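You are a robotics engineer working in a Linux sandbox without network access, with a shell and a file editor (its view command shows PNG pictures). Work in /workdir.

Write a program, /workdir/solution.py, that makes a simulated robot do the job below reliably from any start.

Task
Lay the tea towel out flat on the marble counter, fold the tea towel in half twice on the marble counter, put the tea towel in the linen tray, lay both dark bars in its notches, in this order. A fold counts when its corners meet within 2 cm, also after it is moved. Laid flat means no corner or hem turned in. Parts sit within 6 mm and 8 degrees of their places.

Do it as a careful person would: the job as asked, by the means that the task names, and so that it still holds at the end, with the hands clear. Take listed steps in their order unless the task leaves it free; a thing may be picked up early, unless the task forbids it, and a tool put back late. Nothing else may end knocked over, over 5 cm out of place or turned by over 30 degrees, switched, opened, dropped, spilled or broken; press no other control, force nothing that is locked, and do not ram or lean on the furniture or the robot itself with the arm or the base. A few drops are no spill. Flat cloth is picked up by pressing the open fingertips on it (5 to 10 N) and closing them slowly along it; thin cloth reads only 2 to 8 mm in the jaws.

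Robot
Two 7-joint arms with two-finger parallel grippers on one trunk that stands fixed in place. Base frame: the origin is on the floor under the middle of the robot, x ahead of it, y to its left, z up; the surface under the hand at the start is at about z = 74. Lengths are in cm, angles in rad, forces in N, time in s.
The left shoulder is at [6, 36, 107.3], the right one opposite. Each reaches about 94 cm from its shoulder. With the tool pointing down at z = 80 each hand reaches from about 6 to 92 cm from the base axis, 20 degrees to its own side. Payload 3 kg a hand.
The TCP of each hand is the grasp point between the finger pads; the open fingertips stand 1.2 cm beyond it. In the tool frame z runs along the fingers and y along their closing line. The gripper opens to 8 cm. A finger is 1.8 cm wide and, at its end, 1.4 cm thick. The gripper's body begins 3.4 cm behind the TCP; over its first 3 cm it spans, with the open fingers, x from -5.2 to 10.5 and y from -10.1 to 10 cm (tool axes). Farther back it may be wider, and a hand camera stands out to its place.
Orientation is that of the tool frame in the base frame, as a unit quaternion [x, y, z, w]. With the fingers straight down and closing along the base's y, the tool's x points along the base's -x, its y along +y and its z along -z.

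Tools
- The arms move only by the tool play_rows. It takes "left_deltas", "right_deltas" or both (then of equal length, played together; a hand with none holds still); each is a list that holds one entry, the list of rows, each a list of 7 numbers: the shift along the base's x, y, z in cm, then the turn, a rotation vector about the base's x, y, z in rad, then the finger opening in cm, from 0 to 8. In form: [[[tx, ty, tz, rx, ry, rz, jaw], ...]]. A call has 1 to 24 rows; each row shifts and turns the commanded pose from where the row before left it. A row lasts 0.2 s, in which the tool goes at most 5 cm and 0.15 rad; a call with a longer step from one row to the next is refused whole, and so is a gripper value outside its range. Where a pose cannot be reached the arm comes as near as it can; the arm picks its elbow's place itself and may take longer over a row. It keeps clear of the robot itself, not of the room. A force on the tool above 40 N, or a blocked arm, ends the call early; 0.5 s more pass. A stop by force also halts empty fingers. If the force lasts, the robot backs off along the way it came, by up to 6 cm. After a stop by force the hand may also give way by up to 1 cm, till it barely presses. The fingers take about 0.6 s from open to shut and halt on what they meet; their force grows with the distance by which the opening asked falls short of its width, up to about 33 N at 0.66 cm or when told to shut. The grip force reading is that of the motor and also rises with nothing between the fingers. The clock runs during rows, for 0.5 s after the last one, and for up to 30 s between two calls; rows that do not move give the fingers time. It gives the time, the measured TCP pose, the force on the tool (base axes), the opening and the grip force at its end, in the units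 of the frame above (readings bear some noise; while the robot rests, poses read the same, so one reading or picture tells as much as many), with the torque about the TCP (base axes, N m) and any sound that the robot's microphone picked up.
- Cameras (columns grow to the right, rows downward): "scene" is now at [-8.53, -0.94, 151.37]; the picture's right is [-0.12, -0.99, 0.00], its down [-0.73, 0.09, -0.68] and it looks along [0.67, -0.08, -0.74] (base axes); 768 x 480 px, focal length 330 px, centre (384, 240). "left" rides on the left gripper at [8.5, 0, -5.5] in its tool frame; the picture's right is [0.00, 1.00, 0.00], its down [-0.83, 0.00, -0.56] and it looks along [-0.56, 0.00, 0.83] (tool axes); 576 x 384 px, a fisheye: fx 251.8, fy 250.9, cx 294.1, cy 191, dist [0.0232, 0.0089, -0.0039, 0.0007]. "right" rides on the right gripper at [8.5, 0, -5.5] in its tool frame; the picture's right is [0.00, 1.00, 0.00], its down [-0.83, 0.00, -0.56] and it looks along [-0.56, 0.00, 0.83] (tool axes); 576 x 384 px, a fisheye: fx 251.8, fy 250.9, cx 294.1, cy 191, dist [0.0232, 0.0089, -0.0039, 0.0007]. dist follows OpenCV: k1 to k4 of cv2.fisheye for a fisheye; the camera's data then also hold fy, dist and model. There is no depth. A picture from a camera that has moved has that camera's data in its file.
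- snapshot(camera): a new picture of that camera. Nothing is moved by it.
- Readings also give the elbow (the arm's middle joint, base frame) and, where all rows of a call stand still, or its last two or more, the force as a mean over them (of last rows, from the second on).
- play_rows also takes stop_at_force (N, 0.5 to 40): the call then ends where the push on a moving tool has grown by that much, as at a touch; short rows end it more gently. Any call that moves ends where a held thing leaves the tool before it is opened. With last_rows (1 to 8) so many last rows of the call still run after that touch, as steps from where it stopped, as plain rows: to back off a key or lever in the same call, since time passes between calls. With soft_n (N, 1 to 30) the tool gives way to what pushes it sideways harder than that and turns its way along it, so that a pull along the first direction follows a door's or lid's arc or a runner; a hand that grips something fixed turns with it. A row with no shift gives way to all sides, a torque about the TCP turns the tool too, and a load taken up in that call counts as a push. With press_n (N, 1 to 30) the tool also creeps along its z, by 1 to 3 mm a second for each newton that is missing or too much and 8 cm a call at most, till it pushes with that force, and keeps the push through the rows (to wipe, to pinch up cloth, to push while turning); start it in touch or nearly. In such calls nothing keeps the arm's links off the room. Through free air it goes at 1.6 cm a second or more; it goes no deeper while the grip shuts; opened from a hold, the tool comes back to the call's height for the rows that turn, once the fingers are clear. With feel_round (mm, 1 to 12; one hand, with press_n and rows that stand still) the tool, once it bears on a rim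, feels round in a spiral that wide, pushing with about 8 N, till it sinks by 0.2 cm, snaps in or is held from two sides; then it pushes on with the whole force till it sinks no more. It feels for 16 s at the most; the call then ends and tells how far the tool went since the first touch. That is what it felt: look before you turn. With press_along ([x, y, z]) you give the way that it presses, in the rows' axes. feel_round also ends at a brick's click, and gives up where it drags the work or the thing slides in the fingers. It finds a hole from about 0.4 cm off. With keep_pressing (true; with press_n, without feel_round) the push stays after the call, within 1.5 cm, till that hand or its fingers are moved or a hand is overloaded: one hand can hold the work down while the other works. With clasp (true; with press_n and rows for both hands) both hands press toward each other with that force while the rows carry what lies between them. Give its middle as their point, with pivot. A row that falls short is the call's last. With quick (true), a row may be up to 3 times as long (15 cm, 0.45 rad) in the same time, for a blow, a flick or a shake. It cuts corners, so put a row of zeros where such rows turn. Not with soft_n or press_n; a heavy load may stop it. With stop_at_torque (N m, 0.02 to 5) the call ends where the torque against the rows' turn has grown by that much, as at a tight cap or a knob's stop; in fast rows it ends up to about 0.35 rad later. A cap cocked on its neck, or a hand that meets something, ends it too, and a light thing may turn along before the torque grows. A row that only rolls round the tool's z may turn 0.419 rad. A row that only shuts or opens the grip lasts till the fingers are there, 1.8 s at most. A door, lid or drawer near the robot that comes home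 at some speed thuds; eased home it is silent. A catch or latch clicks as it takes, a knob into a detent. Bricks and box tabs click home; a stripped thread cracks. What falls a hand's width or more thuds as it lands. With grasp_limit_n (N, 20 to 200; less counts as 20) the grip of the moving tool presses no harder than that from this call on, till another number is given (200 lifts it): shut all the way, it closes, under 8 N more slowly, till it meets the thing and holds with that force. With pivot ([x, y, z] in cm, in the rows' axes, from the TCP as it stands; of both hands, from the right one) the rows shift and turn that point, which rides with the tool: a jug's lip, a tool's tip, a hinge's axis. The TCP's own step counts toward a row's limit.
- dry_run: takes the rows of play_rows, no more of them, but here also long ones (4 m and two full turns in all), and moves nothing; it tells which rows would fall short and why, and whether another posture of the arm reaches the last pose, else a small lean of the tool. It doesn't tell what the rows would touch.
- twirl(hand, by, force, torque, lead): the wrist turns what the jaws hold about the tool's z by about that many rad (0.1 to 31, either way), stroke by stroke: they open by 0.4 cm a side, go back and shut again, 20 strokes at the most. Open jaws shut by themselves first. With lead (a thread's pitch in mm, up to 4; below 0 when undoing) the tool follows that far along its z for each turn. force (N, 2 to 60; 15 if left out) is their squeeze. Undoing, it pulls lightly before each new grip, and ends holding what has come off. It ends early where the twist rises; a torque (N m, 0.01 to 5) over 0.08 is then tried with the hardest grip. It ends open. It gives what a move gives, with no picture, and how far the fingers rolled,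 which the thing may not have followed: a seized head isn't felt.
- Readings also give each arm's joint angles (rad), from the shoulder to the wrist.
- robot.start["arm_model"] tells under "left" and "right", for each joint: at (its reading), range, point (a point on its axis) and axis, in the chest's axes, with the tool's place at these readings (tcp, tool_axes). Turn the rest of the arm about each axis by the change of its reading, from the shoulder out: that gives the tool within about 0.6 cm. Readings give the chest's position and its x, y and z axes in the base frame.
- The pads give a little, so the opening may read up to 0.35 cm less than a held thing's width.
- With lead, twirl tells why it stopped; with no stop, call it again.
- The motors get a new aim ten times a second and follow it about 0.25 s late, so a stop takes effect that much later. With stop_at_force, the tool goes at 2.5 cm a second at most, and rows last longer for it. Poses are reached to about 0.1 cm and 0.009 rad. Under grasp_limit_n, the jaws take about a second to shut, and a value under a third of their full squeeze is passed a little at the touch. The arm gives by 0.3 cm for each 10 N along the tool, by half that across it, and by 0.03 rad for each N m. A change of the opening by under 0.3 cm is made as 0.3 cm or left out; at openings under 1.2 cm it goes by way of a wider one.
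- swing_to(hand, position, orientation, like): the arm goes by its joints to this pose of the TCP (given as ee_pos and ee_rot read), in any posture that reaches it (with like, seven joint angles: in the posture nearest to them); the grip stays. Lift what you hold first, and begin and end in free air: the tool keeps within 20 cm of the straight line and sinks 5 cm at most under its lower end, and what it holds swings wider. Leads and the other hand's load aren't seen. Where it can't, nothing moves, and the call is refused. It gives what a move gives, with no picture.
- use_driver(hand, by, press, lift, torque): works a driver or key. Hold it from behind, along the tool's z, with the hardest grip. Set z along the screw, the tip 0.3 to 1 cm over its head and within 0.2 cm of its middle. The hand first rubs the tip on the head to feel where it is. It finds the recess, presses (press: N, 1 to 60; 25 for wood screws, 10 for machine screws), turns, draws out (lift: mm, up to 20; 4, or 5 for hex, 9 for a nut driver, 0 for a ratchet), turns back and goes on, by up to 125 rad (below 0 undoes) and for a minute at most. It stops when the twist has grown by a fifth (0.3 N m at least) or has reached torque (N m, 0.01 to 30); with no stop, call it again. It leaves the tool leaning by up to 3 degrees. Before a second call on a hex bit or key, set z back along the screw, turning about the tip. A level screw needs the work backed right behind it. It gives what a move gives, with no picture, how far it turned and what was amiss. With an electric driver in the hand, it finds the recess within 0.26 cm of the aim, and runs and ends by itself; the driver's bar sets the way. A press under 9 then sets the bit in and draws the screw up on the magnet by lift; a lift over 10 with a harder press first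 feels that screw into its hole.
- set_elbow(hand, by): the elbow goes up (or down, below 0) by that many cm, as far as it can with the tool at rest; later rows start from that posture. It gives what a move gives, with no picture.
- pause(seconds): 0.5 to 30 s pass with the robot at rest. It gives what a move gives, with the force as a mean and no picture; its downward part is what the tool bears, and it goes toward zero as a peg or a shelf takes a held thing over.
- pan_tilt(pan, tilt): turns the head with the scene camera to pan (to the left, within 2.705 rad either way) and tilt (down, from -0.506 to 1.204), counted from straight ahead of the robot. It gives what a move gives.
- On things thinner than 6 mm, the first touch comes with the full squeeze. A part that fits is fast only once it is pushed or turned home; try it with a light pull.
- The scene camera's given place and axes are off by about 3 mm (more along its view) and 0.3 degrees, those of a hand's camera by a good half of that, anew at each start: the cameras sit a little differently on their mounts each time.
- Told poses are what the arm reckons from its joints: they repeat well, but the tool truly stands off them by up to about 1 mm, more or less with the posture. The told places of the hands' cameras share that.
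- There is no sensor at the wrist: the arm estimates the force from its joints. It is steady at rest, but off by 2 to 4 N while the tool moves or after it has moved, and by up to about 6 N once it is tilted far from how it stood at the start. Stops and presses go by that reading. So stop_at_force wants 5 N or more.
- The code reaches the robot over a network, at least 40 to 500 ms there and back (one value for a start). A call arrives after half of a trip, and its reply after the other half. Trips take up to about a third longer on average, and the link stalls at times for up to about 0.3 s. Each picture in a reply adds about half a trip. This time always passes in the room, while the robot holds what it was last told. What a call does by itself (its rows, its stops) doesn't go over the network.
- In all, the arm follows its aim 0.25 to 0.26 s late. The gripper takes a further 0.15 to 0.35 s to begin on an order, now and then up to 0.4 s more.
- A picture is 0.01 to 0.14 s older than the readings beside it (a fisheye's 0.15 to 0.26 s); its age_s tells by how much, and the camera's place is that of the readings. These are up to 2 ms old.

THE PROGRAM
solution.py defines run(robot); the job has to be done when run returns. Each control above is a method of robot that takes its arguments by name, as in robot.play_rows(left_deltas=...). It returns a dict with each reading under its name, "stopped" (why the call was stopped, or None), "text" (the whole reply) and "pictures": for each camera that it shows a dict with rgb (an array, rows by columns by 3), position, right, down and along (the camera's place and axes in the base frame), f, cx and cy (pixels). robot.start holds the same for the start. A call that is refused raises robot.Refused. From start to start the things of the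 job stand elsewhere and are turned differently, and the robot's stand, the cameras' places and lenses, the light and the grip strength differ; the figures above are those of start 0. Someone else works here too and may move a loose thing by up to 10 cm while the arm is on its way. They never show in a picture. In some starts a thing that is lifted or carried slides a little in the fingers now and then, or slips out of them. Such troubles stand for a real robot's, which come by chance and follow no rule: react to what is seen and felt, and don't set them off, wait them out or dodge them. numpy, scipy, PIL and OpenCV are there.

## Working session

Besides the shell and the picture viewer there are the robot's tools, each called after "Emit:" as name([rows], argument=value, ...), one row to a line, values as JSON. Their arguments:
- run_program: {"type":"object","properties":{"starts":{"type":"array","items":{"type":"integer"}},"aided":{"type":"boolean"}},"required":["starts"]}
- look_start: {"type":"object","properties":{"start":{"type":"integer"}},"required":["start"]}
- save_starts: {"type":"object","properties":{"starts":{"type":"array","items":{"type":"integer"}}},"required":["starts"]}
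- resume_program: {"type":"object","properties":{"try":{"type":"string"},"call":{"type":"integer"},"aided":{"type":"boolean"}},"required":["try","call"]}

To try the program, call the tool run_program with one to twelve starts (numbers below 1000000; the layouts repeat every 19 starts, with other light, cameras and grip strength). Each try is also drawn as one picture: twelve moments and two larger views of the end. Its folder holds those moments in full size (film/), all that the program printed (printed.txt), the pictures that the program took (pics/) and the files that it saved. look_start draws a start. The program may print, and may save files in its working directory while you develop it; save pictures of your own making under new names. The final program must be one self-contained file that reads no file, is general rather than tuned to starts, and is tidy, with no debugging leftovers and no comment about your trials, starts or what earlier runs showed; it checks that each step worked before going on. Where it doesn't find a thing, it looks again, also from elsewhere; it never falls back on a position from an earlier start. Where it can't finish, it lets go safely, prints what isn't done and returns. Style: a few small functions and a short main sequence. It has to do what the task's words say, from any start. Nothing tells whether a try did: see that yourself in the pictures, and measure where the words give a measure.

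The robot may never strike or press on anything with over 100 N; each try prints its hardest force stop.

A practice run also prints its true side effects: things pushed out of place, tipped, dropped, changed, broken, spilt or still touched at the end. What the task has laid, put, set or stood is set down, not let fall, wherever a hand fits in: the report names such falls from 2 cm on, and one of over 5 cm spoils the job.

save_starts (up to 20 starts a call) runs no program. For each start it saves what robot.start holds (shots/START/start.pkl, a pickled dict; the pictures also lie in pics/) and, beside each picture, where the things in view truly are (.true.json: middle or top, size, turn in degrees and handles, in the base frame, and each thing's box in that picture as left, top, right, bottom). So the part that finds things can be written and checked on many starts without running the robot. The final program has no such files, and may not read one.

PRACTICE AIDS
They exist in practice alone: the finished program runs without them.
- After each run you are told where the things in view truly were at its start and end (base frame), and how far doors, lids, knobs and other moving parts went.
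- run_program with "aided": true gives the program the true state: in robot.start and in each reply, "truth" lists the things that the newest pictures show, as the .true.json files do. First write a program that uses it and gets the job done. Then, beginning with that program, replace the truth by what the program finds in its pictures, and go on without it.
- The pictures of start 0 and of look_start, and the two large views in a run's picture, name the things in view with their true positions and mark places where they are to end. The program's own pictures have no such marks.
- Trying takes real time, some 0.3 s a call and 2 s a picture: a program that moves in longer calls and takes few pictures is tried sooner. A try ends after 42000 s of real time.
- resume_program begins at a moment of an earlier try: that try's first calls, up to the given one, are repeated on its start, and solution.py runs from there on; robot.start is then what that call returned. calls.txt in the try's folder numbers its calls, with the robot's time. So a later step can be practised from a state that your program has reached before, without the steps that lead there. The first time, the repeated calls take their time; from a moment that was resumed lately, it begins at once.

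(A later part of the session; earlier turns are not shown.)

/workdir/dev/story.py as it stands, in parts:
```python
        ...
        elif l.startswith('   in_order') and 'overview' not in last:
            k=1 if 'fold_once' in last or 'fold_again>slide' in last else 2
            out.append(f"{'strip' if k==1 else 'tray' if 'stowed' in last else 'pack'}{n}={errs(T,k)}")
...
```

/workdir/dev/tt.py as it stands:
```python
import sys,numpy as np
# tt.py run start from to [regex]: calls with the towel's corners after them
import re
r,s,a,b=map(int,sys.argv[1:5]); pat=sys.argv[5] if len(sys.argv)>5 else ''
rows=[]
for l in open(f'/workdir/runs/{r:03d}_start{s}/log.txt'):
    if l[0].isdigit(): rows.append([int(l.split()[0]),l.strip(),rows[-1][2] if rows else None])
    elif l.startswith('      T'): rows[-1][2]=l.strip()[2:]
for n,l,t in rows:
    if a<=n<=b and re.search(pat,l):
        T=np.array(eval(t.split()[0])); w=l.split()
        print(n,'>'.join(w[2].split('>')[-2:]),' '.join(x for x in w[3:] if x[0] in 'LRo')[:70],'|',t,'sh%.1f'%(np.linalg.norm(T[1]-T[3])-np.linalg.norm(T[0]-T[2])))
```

View /workdir/v/a.png

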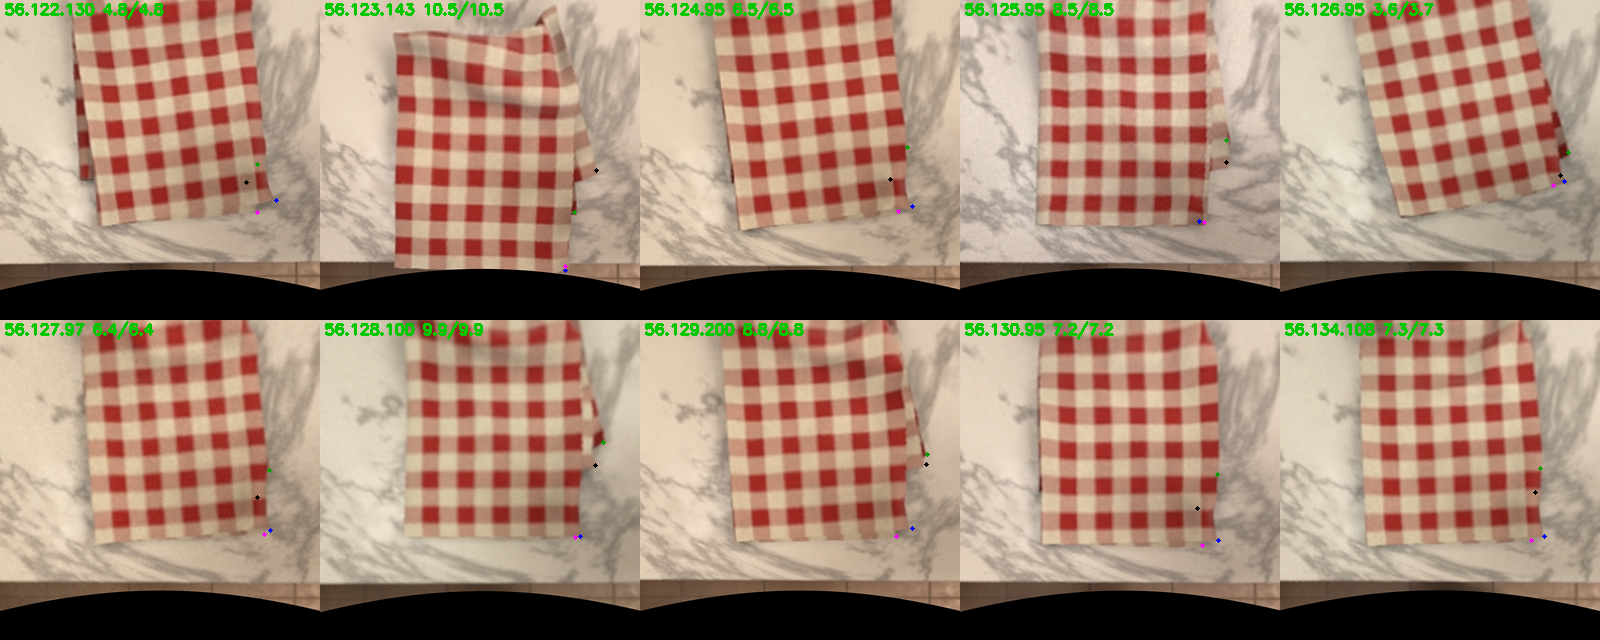

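```bash
cd /workdir; cat dev/hang.py | head -30; for s in 122 123 124 125 126 127 128 129 130 134; do grep -A1 -E "fold_again>pinch>grip|fold_again>lay_doubled>(rest|move)" runs/056_start$s/log.txt | grep -v '^--' | sed 's/F\[[^]]*\]//g; s/fold_again>//' | tr '\n' ' ' | awk '{print}' | sed 's/  */ /g' | cut -c1-620; echo; done; grep -E "STOP|^\*\*" runs/056_start{120,122,123}/log.txt | cut -c1-240; python dev/tt.py 56 120 79 91;  python dev/tt.py 56 121 75 82
```

```text
import sys,glob,re,numpy as np
for d in sorted(sum((glob.glob(f'runs/{int(r):03d}_start*') for r in sys.argv[1:]),[])):
    rows=[]
    for l in open(d+'/log.txt'):
        if l[0].isdigit(): rows.append([l.strip(),rows[-1][1] if rows else None])
        elif l.startswith('      T'): rows[-1][1]=np.array(eval(l.split()[1]))
    for i,(l,T) in enumerate(rows):
        if 'fold_once>rest' in l:
            g=rows[i-1][0]; H=[np.array(eval(x)) for x in re.findall(r' [LR](\[\S+\])',g)]
            T0=[r[1] for r in rows[:i] if 'fold_once>move' in r[0]][-2]
            o=np.argsort(T0[:,0]); near,far=sorted(o[:2],key=lambda k:-T0[k,1]),sorted(o[2:],key=lambda k:-T0[k,1])
            E=[r[1] for r in rows[i:] if 'release>rise' in r[0]]
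            if not E: continue
            f=lambda v:str(np.round(v,1).tolist()).replace(', ',',')
            print(d[5:].replace('_start','.'),'x%.0f'%H[0][0],*[f"{'LR'[h]} low{f((T[far[h]]-H[h])[:2])} top{f((T[near[h]]-H[h])[:2])} end{f(E[0][near[h]]-E[0][far[h]])}" for h in (0,1)])
120 [316] pinch>grip L[52.6,13.0,75.4] o0.44 T [[39.3,35.0,74.6],[39.4,-7.8,75.6],[39.5,-8.8,74.5],[39.6,34.6,74.0]] 0.47 76.0 123 [325] lay_doubled>move L[36.5,10.7,99.1] o0.44 R[36.5,-2.2,99.0] o0.3 T [[34.0,-7.2,79.4],[37.0,-4.9,80.0],[35.3,-4.2,78.6],[33.5,-5.3,78.3]] 0.07 100.3 124 [327] lay_doubled>rest T [[36.0,-7.1,79.4],[39.2,-4.8,79.8],[38.4,-4.1,78.4],[35.5,-5.4,78.3]] 0.07 100.3 125 [332] lay_doubled>move L[66.0,10.7,77.6] o0.44 R[65.9,-2.1,77.7] o0.3 T [[46.5,-7.4,74.5],[50.1,-5.5,74.1],[48.3,-4.4,74.1],[45.3,-5.5,74.1]] 0.27 79.3 

133 [316] pinch>grip L[47.3,18.0,75.4] o0.9 T [[34.3,39.8,72.6],[33.0,-2.9,72.7],[33.0,-2.4,72.9],[33.0,39.5,73.8]] 0.45 75.5 136 [325] lay_doubled>move L[31.2,15.8,99.0] o0.9 R[31.2,2.7,99.0] o0.54 T [[29.3,1.4,76.9],[30.5,-0.2,78.3],[29.7,-1.2,79.9],[27.9,0.7,77.7]] 0.08 99.2 137 [326] lay_doubled>rest T [[30.2,0.9,77.0],[32.2,-0.2,78.1],[31.4,-1.2,79.6],[28.3,0.2,77.7]] 0.08 99.1 138 [330] lay_doubled>move L[56.0,15.7,77.6] o0.86 R[56.0,2.8,77.7] o0.54 T [[34.2,0.7,74.1],[40.0,-0.2,74.1],[44.2,-2.4,74.1],[34.6,0.7,74.9]] 0.27 78.0 

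85 [210] pinch>grip L[57.4,17.4,75.4] o0.61 T [[45.0,40.0,74.3],[44.7,-3.8,74.3],[44.9,-4.3,74.1],[45.2,39.2,74.2]] 0.47 76.0 88 [219] lay_doubled>move L[41.6,15.0,99.0] o0.32 R[41.6,2.0,99.1] o0.29 T [[38.2,-2.9,79.5],[40.7,-1.4,80.8],[40.5,-0.7,79.3],[37.8,-1.7,78.9]] 0.09 100.3 89 [221] lay_doubled>rest T [[41.5,-3.0,79.6],[43.0,-1.1,80.5],[42.2,-0.7,79.1],[40.9,-1.8,78.9]] 0.08 100.3 90 [225] lay_doubled>move L[70.9,14.9,77.6] o0.32 R[71.0,2.1,77.6] o0.29 T [[50.9,-2.7,74.3],[56.8,-2.2,74.4],[53.5,-0.5,74.1],[50.4,-1.3,74.1]] 0.26 79.3 

85 [186] pinch>grip L[51.8,7.7,75.4] o0.88 T [[39.2,30.2,75.0],[38.5,-11.7,73.2],[38.4,-13.0,73.2],[38.3,29.2,72.8]] 0.46 76.4 88 [194] lay_doubled>move L[36.2,5.2,98.9] o0.29 R[36.3,-7.2,99.0] o0.29 T [[30.9,-10.9,78.8],[38.1,-11.7,81.4],[37.7,-12.1,79.6],[32.6,-10.9,78.3]] 0.08 99.9 89 [196] lay_doubled>rest T [[32.0,-11.1,78.8],[39.1,-11.6,81.4],[38.9,-12.0,79.6],[33.5,-11.3,78.4]] 0.08 100.0 90 [200] lay_doubled>move L[65.7,5.1,77.7] o0.29 R[65.6,-7.0,77.6] o0.3 T [[44.0,-8.9,75.2],[52.1,-11.6,74.9],[50.0,-11.6,74.3],[43.9,-9.4,74.1]] 0.27 79.0 

85 [215] pinch>grip L[52.2,18.1,75.4] o0.82 T [[37.8,39.7,73.9],[38.6,-2.7,73.3],[38.6,-3.2,73.2],[38.5,39.0,72.9]] 0.46 75.8 88 [224] lay_doubled>move L[36.2,15.5,98.9] o0.34 R[36.3,2.5,99.0] o0.24 T [[31.6,-2.0,79.1],[35.8,-2.0,80.1],[36.0,-1.4,78.7],[35.1,-0.1,77.9]] 0.08 99.9 89 [225] lay_doubled>rest T [[34.8,-2.2,79.1],[36.7,-1.8,80.1],[37.4,-1.4,78.7],[36.6,-0.4,78.0]] 0.07 99.9 90 [230] lay_doubled>move L[65.6,15.3,77.6] o0.34 R[65.6,2.6,77.6] o0.24 T [[48.0,-3.5,75.4],[50.9,-3.9,74.8],[48.6,-3.1,74.1],[47.6,-2.4,74.1]] 0.24 79.1 

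87 [218] pinch>grip L[62.6,17.4,75.4] o0.63 T [[48.1,38.8,73.1],[48.6,-2.8,73.2],[48.4,-3.5,72.8],[48.8,38.2,72.4]] 0.45 76.0 90 [226] lay_doubled>move L[46.5,14.9,99.0] o0.43 R[46.6,2.0,98.9] o0.3 T [[46.9,-2.4,79.4],[50.0,-1.3,79.9],[49.9,-0.8,78.0],[47.3,-1.5,78.2]] 0.07 99.6 91 [228] lay_doubled>rest T [[45.7,-3.3,79.5],[49.6,-1.2,79.9],[49.3,-0.8,78.1],[46.1,-2.3,78.3]] 0.08 99.7 92 [232] lay_doubled>move L[75.9,14.9,77.7] o0.43 R[76.0,2.0,77.6] o0.3 T [[55.6,-2.5,74.6],[61.6,-2.4,74.4],[58.9,-1.2,74.1],[55.1,-1.9,74.1]] 0.26 78.3 

90 [196] pinch>grip L[57.2,20.6,75.4] o1.0 T [[43.6,42.6,72.0],[43.4,1.0,72.8],[43.7,-0.3,72.3],[44.1,41.7,71.7]] 0.44 76.0 93 [204] lay_doubled>move L[41.6,18.2,99.0] o0.89 R[41.6,5.7,98.9] o0.33 T [[38.2,1.4,78.4],[43.2,0.5,82.6],[42.0,0.7,80.5],[39.0,2.2,78.0]] 0.09 99.7 94 [206] lay_doubled>rest T [[40.7,1.5,78.5],[45.2,0.7,82.4],[44.4,0.7,80.2],[41.5,2.6,78.1]] 0.08 99.8 95 [210] lay_doubled>move L[70.9,18.2,77.7] o0.37 R[71.0,5.8,77.6] o0.33 T [[49.8,2.0,74.4],[59.2,-0.2,74.9],[56.9,0.5,74.8],[49.7,2.5,74.1]] 0.27 78.9 

190 [441] pinch>grip L[62.3,20.9,75.4] o0.61 T [[48.2,42.6,72.6],[48.2,-0.4,72.7],[48.2,-0.8,72.5],[48.3,42.2,72.5]] 0.45 75.6 193 [450] lay_doubled>move L[46.2,18.7,99.0] o0.58 R[46.3,5.3,99.0] o0.27 T [[44.3,1.4,78.7],[49.0,1.3,79.3],[48.9,-0.2,79.2],[42.5,2.6,77.5]] 0.08 99.4 194 [452] lay_doubled>rest T [[44.5,0.8,78.8],[50.5,1.5,79.2],[50.6,0.0,79.2],[42.9,2.4,77.5]] 0.09 99.4 195 [456] lay_doubled>move L[75.7,18.8,77.6] o0.54 R[75.7,5.3,77.7] o0.27 T [[55.4,0.7,74.1],[62.8,-0.8,74.7],[61.8,-0.7,74.5],[54.6,2.3,74.4]] 0.28 78.3 

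85 [188] pinch>grip L[57.2,12.8,75.4] o0.61 T [[43.8,34.8,73.0],[43.6,-7.8,73.3],[43.4,-8.5,73.1],[43.8,34.0,72.9]] 0.45 75.6 88 [197] lay_doubled>move L[41.3,10.6,98.9] o0.4 R[41.2,-2.6,99.0] o0.29 T [[37.8,-6.9,78.8],[40.8,-4.5,79.7],[41.4,-4.4,77.4],[36.4,-5.1,77.7]] 0.08 99.3 89 [198] lay_doubled>rest T [[39.3,-7.3,78.9],[42.7,-4.6,79.5],[41.7,-4.3,77.3],[38.0,-5.6,77.6]] 0.07 99.3 90 [203] lay_doubled>move L[70.7,10.6,77.6] o0.4 R[70.7,-2.5,77.7] o0.29 T [[49.4,-5.9,74.1],[56.0,-5.7,74.5],[52.6,-3.8,74.1],[48.8,-4.4,74.1]] 0.27 78.6 

98 [251] pinch>grip L[47.3,17.7,75.5] o0.41 T [[33.6,39.6,72.0],[32.9,-2.1,73.6],[33.1,-3.3,73.2],[33.8,38.8,71.7]] 0.45 75.8 101 [260] lay_doubled>move L[31.2,15.5,99.0] o0.4 R[31.2,2.4,99.1] o0.29 T [[32.2,-1.1,78.9],[33.6,-1.1,79.7],[33.5,-0.3,78.5],[31.9,-0.5,78.0]] 0.07 99.6 102 [262] lay_doubled>rest T [[31.8,-1.9,78.9],[34.3,-0.7,79.7],[34.2,-0.3,78.5],[31.0,-1.2,78.0]] 0.07 99.6 103 [266] lay_doubled>move L[60.7,15.4,77.6] o0.4 R[60.7,2.4,77.6] o0.29 T [[39.7,-1.6,74.2],[46.5,-1.2,74.1],[44.1,-0.7,74.1],[39.3,-0.4,74.1]] 0.26 78.5 

runs/056_start120/log.txt:83 [186] fold_again>clamp R[40.3,8.0,73.7] F[-2,-2,0] o5.44 STOP stopped in row 3 (right hand): the force on the tool passed its limit 
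runs/056_start120/log.txt:90 [204] fold_again>move L[52.3,7.7,75.5] F[-1,1,-1] o0.41 R[39.9,8.0,73.0] F[-3,-1,0] o3.6 STOP stopped in row 2 (right hand): the force on the tool passed its limit 
runs/056_start120/log.txt:** Starting over with the towel: stopped in row 2 (right hand): the force on the tool passed its limit at 49 N (the readings are from after the stop)
runs/056_start120/log.txt:94 [213] put_down>move R[40.0,8.0,73.1] F[-2,-3,0] o3.74 STOP stopped in row 2 (right hand): the force on the tool passed its limit 
runs/056_start120/log.txt:** Not done: the towel is not folded and in the tray, and no bar is laid
runs/056_start122/log.txt:** Starting over with the towel: the right hand did not get where it was sent
runs/056_start122/log.txt:** Not done: the towel is not folded and in the tray, and no bar is laid
runs/056_start123/log.txt:24 [37] spread>spread_by_corner><genexpr>>pinch>grip L[39.2,31.0,75.4] F[-1,2,6] o0.29 STOP stopped in row 1 (left hand): the force on the tool passed its limit a
runs/056_start123/log.txt:** Starting over with the towel: the towel is out of shape
runs/056_start123/log.txt:** Not done: the towel is not folded and in the tray, and no bar is laid
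79 view>move L[49.9,8.2,103.5] o1.46 | [[38.2,31.4,74.2],[39.1,-13.5,71.9],[38.9,-14.5,71.3],[38.3,30.4,72.4]] 0.46 75.2 sh-2.1
80 see_cloth>look  | [[38.2,31.4,74.2],[39.1,-13.5,71.9],[38.9,-14.5,71.3],[38.3,30.4,72.4]] 0.46 75.2 sh-2.1
81 clamp>move L[50.7,34.0,104.0] o1.46 R[37.0,8.0,82.0] o7.99 | [[38.2,31.4,74.2],[39.1,-13.5,71.9],[38.9,-14.5,71.3],[38.3,30.4,72.4]] 0.46 75.2 sh-2.1
82 clamp>move R[40.7,8.1,73.8] o7.99 | [[38.2,31.4,74.2],[39.1,-13.5,71.9],[38.9,-14.5,71.3],[38.3,30.4,72.4]] 0.46 75.2 sh-2.1
83 fold_again>clamp R[40.3,8.0,73.7] o5.44 on | [[38.2,31.4,74.2],[39.1,-13.5,71.9],[38.9,-14.5,71.3],[38.3,30.4,72.4]] 0.46 75.2 sh-2.1
84 clamp>grip R[40.0,8.0,73.0] o3.64 | [[38.2,31.4,74.2],[39.2,-13.5,71.9],[38.9,-14.5,71.3],[38.4,30.4,72.3]] 0.46 75.2 sh-2.1
85 fold_again>move L[52.3,7.8,100.0] o1.46 | [[38.2,31.4,74.2],[39.2,-13.5,71.9],[38.9,-14.5,71.3],[38.3,30.4,72.4]] 0.46 75.2 sh-2.1
86 touch_down>move L[52.3,7.7,80.6] o4.76 | [[38.2,31.4,74.2],[39.2,-13.5,71.9],[38.9,-14.5,71.3],[38.3,30.4,72.4]] 0.46 75.2 sh-2.1
87 touch_down>feel L[52.3,7.7,76.2] o4.76 | [[38.2,31.4,74.2],[39.2,-13.5,71.9],[38.9,-14.5,71.3],[38.3,30.4,72.4]] 0.46 75.2 sh-2.1
88 pinch>press L[52.4,7.7,75.4] o1.39 | [[39.3,30.7,74.6],[38.7,-12.6,72.9],[38.6,-13.7,72.4],[38.7,29.6,73.4]] 0.46 75.5 sh-2.3
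89 pinch>grip L[52.4,7.7,75.4] o0.48 | [[39.8,30.6,74.8],[38.9,-12.6,73.1],[38.8,-13.6,72.8],[39.0,29.6,73.7]] 0.46 75.6 sh-2.1
90 fold_again>move L[52.3,7.7,75.5] o0.41 R[39.9,8.0,73.0] o3.6 on | [[39.8,30.7,74.8],[39.0,-12.8,73.1],[39.0,-13.8,72.8],[39.0,29.7,73.7]] 0.46 75.7 sh-2.0
91 release>grip L[52.3,7.7,75.5] o4.01 | [[39.8,31.0,74.8],[38.8,-13.3,72.8],[38.8,-14.3,72.5],[39.0,30.0,73.7]] 0.46 75.7 sh-2.1
75 view>move L[39.3,7.9,103.6] o1.56 | [[28.9,31.2,72.0],[28.0,-13.3,73.5],[28.3,-14.8,72.4],[29.2,30.3,72.1]] 0.47 74.7 sh-2.4
76 see_cloth>look  | [[28.9,31.2,72.0],[28.0,-13.3,73.5],[28.3,-14.8,72.4],[29.2,30.3,72.1]] 0.47 74.7 sh-2.4
77 clamp>move L[40.2,34.1,103.9] o1.56 R[28.8,8.2,82.0] o7.98 | [[28.9,31.2,72.0],[28.0,-13.3,73.5],[28.3,-14.8,72.4],[29.2,30.3,72.1]] 0.47 74.7 sh-2.4
78 clamp>move R[32.1,8.1,74.7] o7.98 | [[28.9,31.2,72.0],[28.1,-13.3,73.4],[28.4,-14.8,72.3],[29.2,30.3,72.1]] 0.46 74.7 sh-2.4
79 fold_again>clamp R[29.5,8.1,75.5] o1.41 | [[29.1,31.0,71.8],[28.0,-13.2,73.3],[28.3,-14.7,72.2],[29.3,30.2,71.9]] 0.46 74.7 sh-2.3
80 clamp>grip R[29.5,8.1,75.5] o0.0 | [[29.0,31.0,71.8],[28.0,-13.2,73.2],[28.2,-14.7,72.2],[29.3,30.1,71.9]] 0.47 74.6 sh-2.4
81 clamp>grip R[29.5,8.1,75.5] o3.99 | [[29.1,31.0,71.8],[28.0,-13.2,73.2],[28.3,-14.7,72.2],[29.4,30.2,71.9]] 0.46 74.7 sh-2.3
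82 clamp>move R[28.8,8.1,82.0] o3.99 | [[29.1,31.0,71.8],[28.0,-13.2,73.2],[28.3,-14.7,72.2],[29.3,30.2,71.9]] 0.46 74.6 sh-2.3
```

```bash
cd /workdir && wc -l src/* && cat src/p0_head.py src/p3_move.py
```

```text
   55 src/p0_head.py
  280 src/p1_see.py
  143 src/p2_things.py
  182 src/p3_move.py
  315 src/p4_towel.py
  173 src/p5_fold.py
  112 src/p6_bars.py
 1260 total
"""Spread a tea towel, fold it twice, put it in the linen tray and lay two bars across it.

Lengths are in cm and angles in degrees, in the robot's base frame.
"""
from collections import namedtuple
from contextlib import suppress
from itertools import product, takewhile

import cv2
import numpy as np
from scipy import ndimage
from scipy.optimize import least_squares, minimize
from scipy.spatial.transform import Rotation

TOP = 74.0                      # height of the counter
TOUCH = 75.4                    # TCP height with the fingertips on cloth
LONG, SHORT = 45.0, 35.0        # the towel's sides
STRIPE = 1.765                  # width of its stripes
PUSH = 10                       # N with which the fingertips bear on cloth
CLEAR = 0.10                    # the worst misfit of a corner that lies open
INSET = 1.7                     # a corner is pinched this far along its hem
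SPAN = 41.2                     # between the hands when they hold a long hem taut
OVERHANG = 3.5                  # of the folded towel's end, to take it by its faces
TRAY = (28.0, 22.8)             # outer size of the tray
RIM, END_WALL = 78.6, 77.3      # heights of its notched walls and of its end walls
NOTCH, NOTCH_FLOOR = 6.0, 77.3  # how far the notches lie from its middle, and their height
BAR = (24.4, 1.6)               # length and thickness of a bar
GRIP_HEIGHT = 1.5               # of the TCP over a held bar's underside
TRIES, ROUNDS = 8, 14           # fresh starts with the towel, and rounds of looking and acting in a step
PATIENCE = 3000                 # seconds after which the towel is given up
NEAREST = 38.0                  # the hands rise freely only this far from the trunk
HANDS = ("left", "right")
SHOULDER = {"left": np.array([6, 36, 107.3]), "right": np.array([6, -36, 107.3])}
MID_YAW = {"left": -65, "right": 35}    # the middle of each wrist's turning range
DOWN = Rotation.from_quat([0, 1, 0, 0])


class Trouble(Exception):
    """A step did not work out."""


def unit(v):
    return np.asarray(v, float) / np.linalg.norm(v)


def way(angle):
    return np.array([np.cos(np.radians(angle)), np.sin(np.radians(angle))])


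def heading(v):
    return np.degrees(np.arctan2(v[1], v[0]))


def left_of(v):
    return np.array([-v[1], v[0]])


# ---------------------------------------------------------------- moving

def pose(at, z, yaw, lean=0.0, pitch=0.0):
    """A hand's pose: it faces the heading yaw; its fingers point down, but to the right by lean and ahead by pitch."""
    return np.array([at[0], at[1], z, yaw, lean, pitch], float)


def raised(spot, z):
    return pose(spot, z, *spot[3:])


def wrist_turn(hand, yaw):
    """The heading as it lies within the hand's turning range."""
    return (yaw - MID_YAW[hand] + 180) % 360 - 180 + MID_YAW[hand]


Edge = namedtuple("Edge", "at along inward dip", defaults=[0.0])


def over(hand, edge, z):
    """The pose over a point of an edge, with the jaws across it and tilted down outside it by its dip."""
    return pose(edge.at, z, wrist_turn(hand, heading(edge.along)), -edge.dip * left_of(edge.along) @ edge.inward)


def orientation(hand, spot):
    """The tool's orientation for a pose, tipped outward where the arm is too short for it and inward where cramped."""
    out, angles = spot[:3] - SHOULDER[hand], np.arange(-40, 80) * 0.015
    turn = Rotation.from_euler("xyz", [-spot[4], -spot[5], spot[3]], degrees=True) * DOWN
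    tips = Rotation.from_rotvec(np.outer(angles, unit([out[1], -out[0], 0]))) * turn
    fingers = tips.apply([0, 0, 1])
    wrist = out - 20.7 * fingers
    along = (wrist * fingers).sum(1)
    stretch = np.hypot(along, np.linalg.norm(wrist - along[:, None] * fingers, axis=1) - 8.8)
    strain = np.abs(stretch - np.clip(stretch, np.clip(spot[2] - 58, 19, 27), 70))
    return tips[int(np.argmin(strain + 0.5 * np.abs(angles)))]


class Arms:
    """Both arms and the cameras."""

    def __init__(self, robot):
        self.robot, self.state = robot, dict(robot.start)
        self.jaw = {hand: self.opening(hand) * (self.opening(hand) > 2) for hand in HANDS}
        self.white = {}

    def at(self, hand):
        return np.array(self.state[hand + "_ee_pos"], float)

    def turn(self, hand):
        return Rotation.from_quat(self.state[hand + "_ee_rot"])

    def here(self, hand, z=None):
        """The upright pose nearest to the hand's, at height z if that is given."""
        q = (self.turn(hand) * DOWN.inv()).as_quat()
        yaw = wrist_turn(hand, np.degrees(2 * np.arctan2(q[2], q[3])))
        return pose(self.at(hand), z or self.at(hand)[2], yaw)

    def aloft(self, hand, z):
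        """The upright pose over the hand, at height z or more."""
        x, y, height, yaw = self.here(hand)[:4]
        return pose((max(x, NEAREST), y), max(z, height), yaw)

    def opening(self, hand):
        return min(self.state[hand + "_opening"], 8.0)

    def holds(self, hand):
        return self.jaw[hand] == 0 and self.opening(hand) > 0.08

    def play(self, rows, **options):
        """Play rows for one or both hands and tell whether they were cut short."""
        deltas = {hand + "_deltas": [np.asarray(r, float).tolist()] for hand, r in rows.items()}
        try:
            self.state.update(self.robot.play_rows(**deltas, **options))
        except self.robot.Refused as refusal:
            raise Trouble(f"a move was refused: {refusal}") from refusal
        return bool(self.state["stopped"])

    def leg(self, hand, start, turn, end, count):
        """The rows that take a hand from a pose, held at the given turn, to another."""
        extra = (turn * orientation(hand, start).inv()).as_rotvec()
        turns = Rotation.concatenate([Rotation.from_rotvec(extra * (1 - s)) * orientation(hand, start + (end - start) * s)
                                      for s in np.linspace(0, 1, count + 1)])
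        shift = np.tile((end - start)[:3] / count, (count, 1))
        return np.c_[shift, (turns[1:] * turns[:-1].inv()).as_rotvec(), np.full(count, self.jaw[hand])]

    def rows(self, paths, step):
        """The rows that take the hands through their lists of poses together."""
        rows, starts = {hand: [] for hand in paths}, {hand: (self.here(hand), self.turn(hand)) for hand in paths}
        for ends in zip(*paths.values()):
            count, excess = 1, 2
            while excess > 1 and count < 200:
                legs = {hand: self.leg(hand, *starts[hand], end, count) for hand, end in zip(paths, ends)}
                excess = max(np.linalg.norm(leg[:, :6].reshape(-1, 2, 3) / [[step], [0.145]], axis=2).max()
                             for leg in legs.values())
                count = int(np.ceil(count * excess))
            for hand, end in zip(paths, ends):
                rows[hand] += list(legs[hand])
                starts[hand] = end, orientation(hand, end)
        return rows

    def move(self, step=4.8, **paths):
        """Move the hands through their lists of poses, by at most step in a row."""
        rows = self.rows(paths, step)
        for first in range(0, max(map(len, rows.values()), default=0), 24):
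            if self.play({hand: r[first:first + 24] for hand, r in rows.items()}):
                raise Trouble(self.state["stopped"].split(";")[0])
        for hand, path in paths.items():
            if np.linalg.norm(self.at(hand) - path[-1][:3]) > 1.5:
                raise Trouble(f"the {hand} hand did not get where it was sent")

    def feel(self, force, **paths):
        """Move slowly and tell whether a push of that force ended the move."""
        return self.play(self.rows(paths, 0.5), stop_at_force=force)

    def grip(self, width, *hands):
        self.jaw.update(dict.fromkeys(hands, width))
        self.play(dict.fromkeys(hands, [[0] * 6 + [width]]))

    def press(self, force, **steps):
        """Bear down on what lies under the fingertips, then go on through rows while pressing.

        The push is lighter near the shoulder, where the arm is stiff and a sliding fingertip judders.
        """
        reach = min(np.linalg.norm((self.at(hand) - SHOULDER[hand])[:2]) for hand in steps)
        force = min(force, max(6.0, float(reach) / 2 - 12))
        steps = {hand: [[0] * 6 + [self.jaw[hand]]] * 4 + rows for hand, rows in steps.items()}
        for first in range(0, max(map(len, steps.values())), 24):
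            self.play({hand: rows[first:first + 24] for hand, rows in steps.items()}, press_n=force)

    def touch_down(self, **spots):
        """Bring the hands to just over their poses, or to whatever the fingertips meet first."""
        self.move(**{hand: [raised(spot, max(self.at(hand)[2] - 4, 80.5)), raised(spot, 80.5)] for hand, spot in spots.items()})
        self.feel(10, **{hand: [raised(spot, spot[2] + 0.8)] for hand, spot in spots.items()})

    def pinch(self, width, **edges):
        """Press the open fingertips on the cloth and close them along it, farther in if they catch nothing.

        One finger sweeps an edge inward against the other. Where an edge has no inward, both close alike.
        """
        widths, step = np.linspace(width, 1.4, round((width - 1.4) / 0.6) + 1, retstep=True)
        for beyond, dip in ((2, 0), (1.3, 2), (-0.3, 0)):
            self.jaw.update(dict.fromkeys(edges, width))
            self.touch_down(**{hand: over(hand, Edge(at + (width / 2 - beyond) * inward, along, inward, max(dip, least)), TOUCH)
                               for hand, (at, along, inward, least) in edges.items()})
            self.press(PUSH, **{hand: [[*edge.inward * -step / 2, 0, 0, 0, 0, w] for w in widths[1:]]
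                                for hand, edge in edges.items()})
            self.grip(0, *edges)
            edges = {hand: edge for hand, edge in edges.items() if not self.holds(hand)}
            if not edges:
                return
        raise Trouble("the pinch caught no cloth")

    def rise(self, *hands, z=88):
        self.move(**{hand: [self.here(hand, max(81.5, self.at(hand)[2])), self.aloft(hand, z)] for hand in hands})

    def release(self, width, *hands):
        self.grip(width, *hands)
        self.rise(*hands)

    def stroke(self, force, width, **paths):
        """Press the fingertips on something at the first of some poses and slide it through the others."""
        self.jaw.update(dict.fromkeys(paths, width))
        self.move(**{hand: [raised(path[0], 88)] for hand, path in paths.items()})
        self.touch_down(**{hand: path[0] for hand, path in paths.items()})
        self.press(force, **self.rows({hand: [raised(spot, self.at(hand)[2]) for spot in path[1:]]
                                       for hand, path in paths.items()}, 0.6))
        self.rise(*paths)

    def attempts(self, count):
        """Count attempts for as long as there is time for them."""
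        return takewhile(lambda _: self.state["t"] < PATIENCE, range(count))

    def rest(self, seconds):
        self.state.update(self.robot.pause(seconds=seconds))

    def look(self, camera):
        pic = self.robot.snapshot(camera=camera)["pictures"][camera]
        if camera not in self.white:
            self.white[camera] = marble_white(pic["rgb"])
        return balanced(pic, self.white[camera])
```

```bash
cd /workdir && cat src/p5_fold.py
```

```text
# ---------------------------------------------------------------- folding

STRIP, PACK = (LONG, SHORT / 2), (SHORT / 2, LONG / 2)  # width and depth of the towel, folded once and twice


def lay_doubled(arms, site, size, hands):
    """Lay the towel down as it hangs doubled from the hands, with its open side to the robot.

    Its hems come up over the counter's edge, which keeps their corners from turning under.
    hands gives their paths through points (x, z, tilt).
    """
    edge, high = site.front, TOP + size[1] - 2
    x = min(edge + size[1] + 3, site.back - 9.5)
    arms.move(step=3, **hands((edge - 4, high + 4.5, 0)))
    arms.rest(1)
    arms.move(step=2.5, **hands((edge - 4, high, 0), (edge + 3, high, 0), (edge + 10, high - 2.5, 10),
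                                (x - 6, 81, 25), (x - 3.5, 77.7, 25), (x, 77.6, 25)))


def see_folded(arms, site, size, y, slack, hand="left", x=None, z=TOP + 0.5):
    """A plan of the folded towel and its corners."""
    cloth = view(arms, site, hand, (x or site.front + 12, y), z + 20 + size[0] / 5, z)
    return cloth, check_size(in_order(outline(cloth), way(0)), *size, slack)


def fold_once(arms, site, sheet):
    """Lift the towel by the middles of its short hems and lay it down doubled; give its corners."""
    edges = {}
    for hand, side in zip(HANDS, (1, -1)):
        at, behind = sheet.at([side * (LONG / 2 - 2.5)] * 2, [0, 4])
        edges[hand] = Edge(at, -side * left_of(unit(behind - at)), np.zeros(2))
    arms.jaw.update(left=4.8, right=4.8)
    arms.move(**{hand: [over(hand, edge, 92)] for hand, edge in edges.items()})
    arms.pinch(4.8, **edges)
    left, right = arms.at("left"), arms.at("right")
    hands = lambda *points: abreast(site.lane, np.linalg.norm(left - right), *points)
    arms.move(step=3, **hands(((left[0] + right[0]) / 2, 94, 0)))
    lay_doubled(arms, site, STRIP, hands)
    arms.release(6, *HANDS)
    arms.move(right=[parked(site, "right")])
    return see_folded(arms, site, STRIP, site.lane, (2.5, 1.5))[1]


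def slide_to_edge(arms, site, quad, size, y, **grips):
    """Slide the folded towel till its near side stands out over the counter's edge, the hands so far off its middle.

    The result holds the middles of its near and its far side.
    """
    goal, depth = np.array([site.front - OVERHANG, y]), sides(quad)[1::2].mean()
    for _ in range(4):
        far, inward = quad[2:].mean(0), left_of(unit(quad[2] - quad[3]))
        near = far - depth * lengthwise(quad)
        if abs(near[0] - goal[0]) < 0.45 and abs(heading(inward)) < 4:
            return near, far
        arms.stroke(8, 8, **{hand: [pose(near + 11 * inward + aside * left_of(inward), TOUCH, heading(inward)),
                                    pose(goal + (11, aside), TOUCH, 0)] for hand, aside in grips.items()})
        arms.move(right=[parked(site, "right")])
        quad = see_folded(arms, site, size, y, (3, 6), x=site.front + 9)[1]
    raise Trouble("the towel does not slide to the edge")


def scoop_pose(site, y, back, down, width, farthest):
    """The pose with the lower fingertip so far back and down from the counter's edge, and the upper one over its top.

    The hand lies as flat as the trunk lets it when that fingertip is farthest back.
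    """
    lean = np.clip(3.5 * (site.front - farthest - 18), 25, 65)
    fingers, upward = way(lean - 90), way(lean)
    tip = np.array([site.front - back, TOP - min(down, max(width * upward[1] - 2.1, 0.3))])
    x, z = tip - 1.2 * fingers + width / 2 * upward
    return pose((x, y), z, 90, lean)


def clamp(arms, site, y, layers):
    """Scoop the overhanging side up with the right hand's lower finger and grip it by its faces; give the hand's lean."""
    scoop = np.array([(0.6, 4.4, 8), (0.6, 3.3, 7), (1.0, 2.3, 6), (1.5, 1.3, 5), (1.7, 0.5, 4),
                      (1.2, 0.3, 3.4), (0.6, 0.2, 2.8), (0.6, 0, 2), (0.6, -0.1, 1.4)])
    entry, path = scoop_pose(site, y, 4.5, 4.4, 8, 4.5), [scoop_pose(site, y, *row, 1.7) for row in scoop]
    arms.jaw["right"] = 8
    arms.move(left=[parked(site, "left")] * 2, right=[pose((site.front + 8, y), 94, 90), raised(entry, 82)])
    arms.move(step=2, right=[entry, path[0]])
    arms.play({"right": np.c_[np.diff(path, axis=0)[:, :3], np.zeros((8, 3)), scoop[1:, 2]]})
    arms.grip(0, "right")
    if arms.opening("right") < 0.1 * layers - 0.03:
        arms.grip(4, "right")
        arms.move(step=2, right=[raised(entry, 82)])
        raise Trouble("the grip missed a layer")
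    return path[0][4]


def side_by_side(middle, z, turn, span, lean, tilt=0.0):
    """Poses of the hands close together on a line with the heading turn, the left one pinching and the right one clamping."""
    reach = span / 2 * way(turn)
    return pose(middle + reach, z, turn - 180, tilt, 12), pose(middle - reach, z, turn + 90, lean, 0.6 * tilt)


def fold_again(arms, site, strip):
    """Lift the strip by both ends of its middle line, turn it and lay it down doubled; give its corners."""
    near, far = slide_to_edge(arms, site, strip, STRIP, site.lane, left=14, right=-14)
    lean = clamp(arms, site, near[1], 2)
    crease = Edge(far - 2 * unit(far - near), way(180), np.zeros(2))
    arms.move(left=[over("left", crease, 100)])
    arms.pinch(4.8, left=crease)
    left, right = arms.at("left")[:2], arms.at("right")[:2]
    span, y = np.linalg.norm(left - right) - 0.5, site.lane - 9
    paths = lambda *spots: dict(zip(HANDS, zip(*spots)))
    lifts = ((1, 81, 0, lean - 10), (5, 101, 0, 35))
    arms.move(step=2.5, **paths(*[side_by_side((left + right) / 2 + (x, 0), z, turn, span, lean) for x, z, turn, lean in lifts],
                                *[side_by_side(np.array([site.front + 9, y]), 101, turn, span, 35) for turn in (22, 45, 68, 90)]))
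    lay_doubled(arms, site, PACK, lambda *points: paths(*[side_by_side(np.array([x, y]), z, 90, span, 35 - 0.4 * tilt, tilt)
                                                           for x, z, tilt in points]))
    arms.jaw.update(left=6, right=3)
    arms.play({hand: [[0] * 6 + [arms.jaw[hand]]] for hand in HANDS})
    x = arms.at("right")[0]
    arms.move(step=2, **paths(side_by_side(np.array([x, y - 2]), 79.5, 90, span + 4, 25, 25),
                              side_by_side(np.array([x - 3, y - 2]), 90, 90, span + 14, 10)))
    arms.move(right=[parked(site, "right")])
    cloth, quad = see_folded(arms, site, PACK, y, (2.5, 3.5))
    top = fit_pack(cloth, quad)
    log("   pack", R(top.at(LONG / 2, SHORT / 2) - quad[1]), R(top.at(LONG / 2, 0) - quad[0]))
    return quad


# ---------------------------------------------------------------- into the tray

def see_tray(arms, site, looks=0):
    """The tray's pose and the picture that shows it, from other places after many looks."""
    arms.jaw["right"] = 8
    for x, y in np.roll([(11, -86), (11, -78), (11, -94), (20, -86)], -max(looks - 4, 0), 0):
        arms.move(right=[pose((site.front + x, site.left + y), 106, 0)])
        pic = arms.look("right")
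        for tray in find_boxes(pic, site, TRAY_BOX):
            return tray, pic
    raise Trouble("the tray does not show")


def put_in_tray(arms, site, pack):
    """Lift the folded towel by its open end, lower it into the far end of the tray and lay it down toward the robot."""
    y = slide_to_edge(arms, site, pack, PACK, site.lane - 9, left=0)[0][1] - 1.5
    tray, _ = see_tray(arms, site)
    lean = clamp(arms, site, y, 4)
    arms.move(step=2.5, right=[pose((site.front + x, y), z, 90, tip) for x, z, tip in ((0, 81, lean - 10), (5, 93, 20), (14, 104, 0))])
    at = lambda x, z, lean=0: pose(tray.at + (x - LONG / 4) * way(tray.angle) + (0, -1.5), z, tray.angle + 90, lean)
    arms.move(step=3, right=[at(24, 102)])
    arms.rest(1)
    arms.move(step=2, right=[at(23.5, 96.5), at(21, 94), at(14, 88.5), at(8.5, 82.5), at(5.5, 80.3, 16)])
    arms.feel(10, right=[at(4, 78.4, 20)])
    arms.release(4, "right")


def check_stowed(arms, site):
    """Make sure that the towel lies neatly folded in the tray."""
    tray, _ = see_tray(arms, site)
    cloth, quad = see_folded(arms, site, PACK, tray.at[1], 2.5, "right", tray.at[0] - 2, TOP + 1.5)
    if np.linalg.norm(quad.mean(0) - tray.at) > 3.5 or fit_pack(cloth, quad).misfit > 0.09:
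        raise Trouble("the towel does not lie neatly in the tray")


def stow_towel(arms, site):
    """Spread the towel, fold it twice and put it in the tray, starting over where a step goes wrong."""
    for _ in arms.attempts(TRIES):
        try:
            sheet = spread(arms, site)
            strip = fold_once(arms, site, sheet)
            pack = fold_again(arms, site, strip)
            put_in_tray(arms, site, pack)
            return check_stowed(arms, site)
        except Trouble as trouble:
            print("Starting over with the towel:", trouble)
            put_down(arms, site)
    raise Trouble("the towel is not folded and in the tray, and no bar is laid")
```

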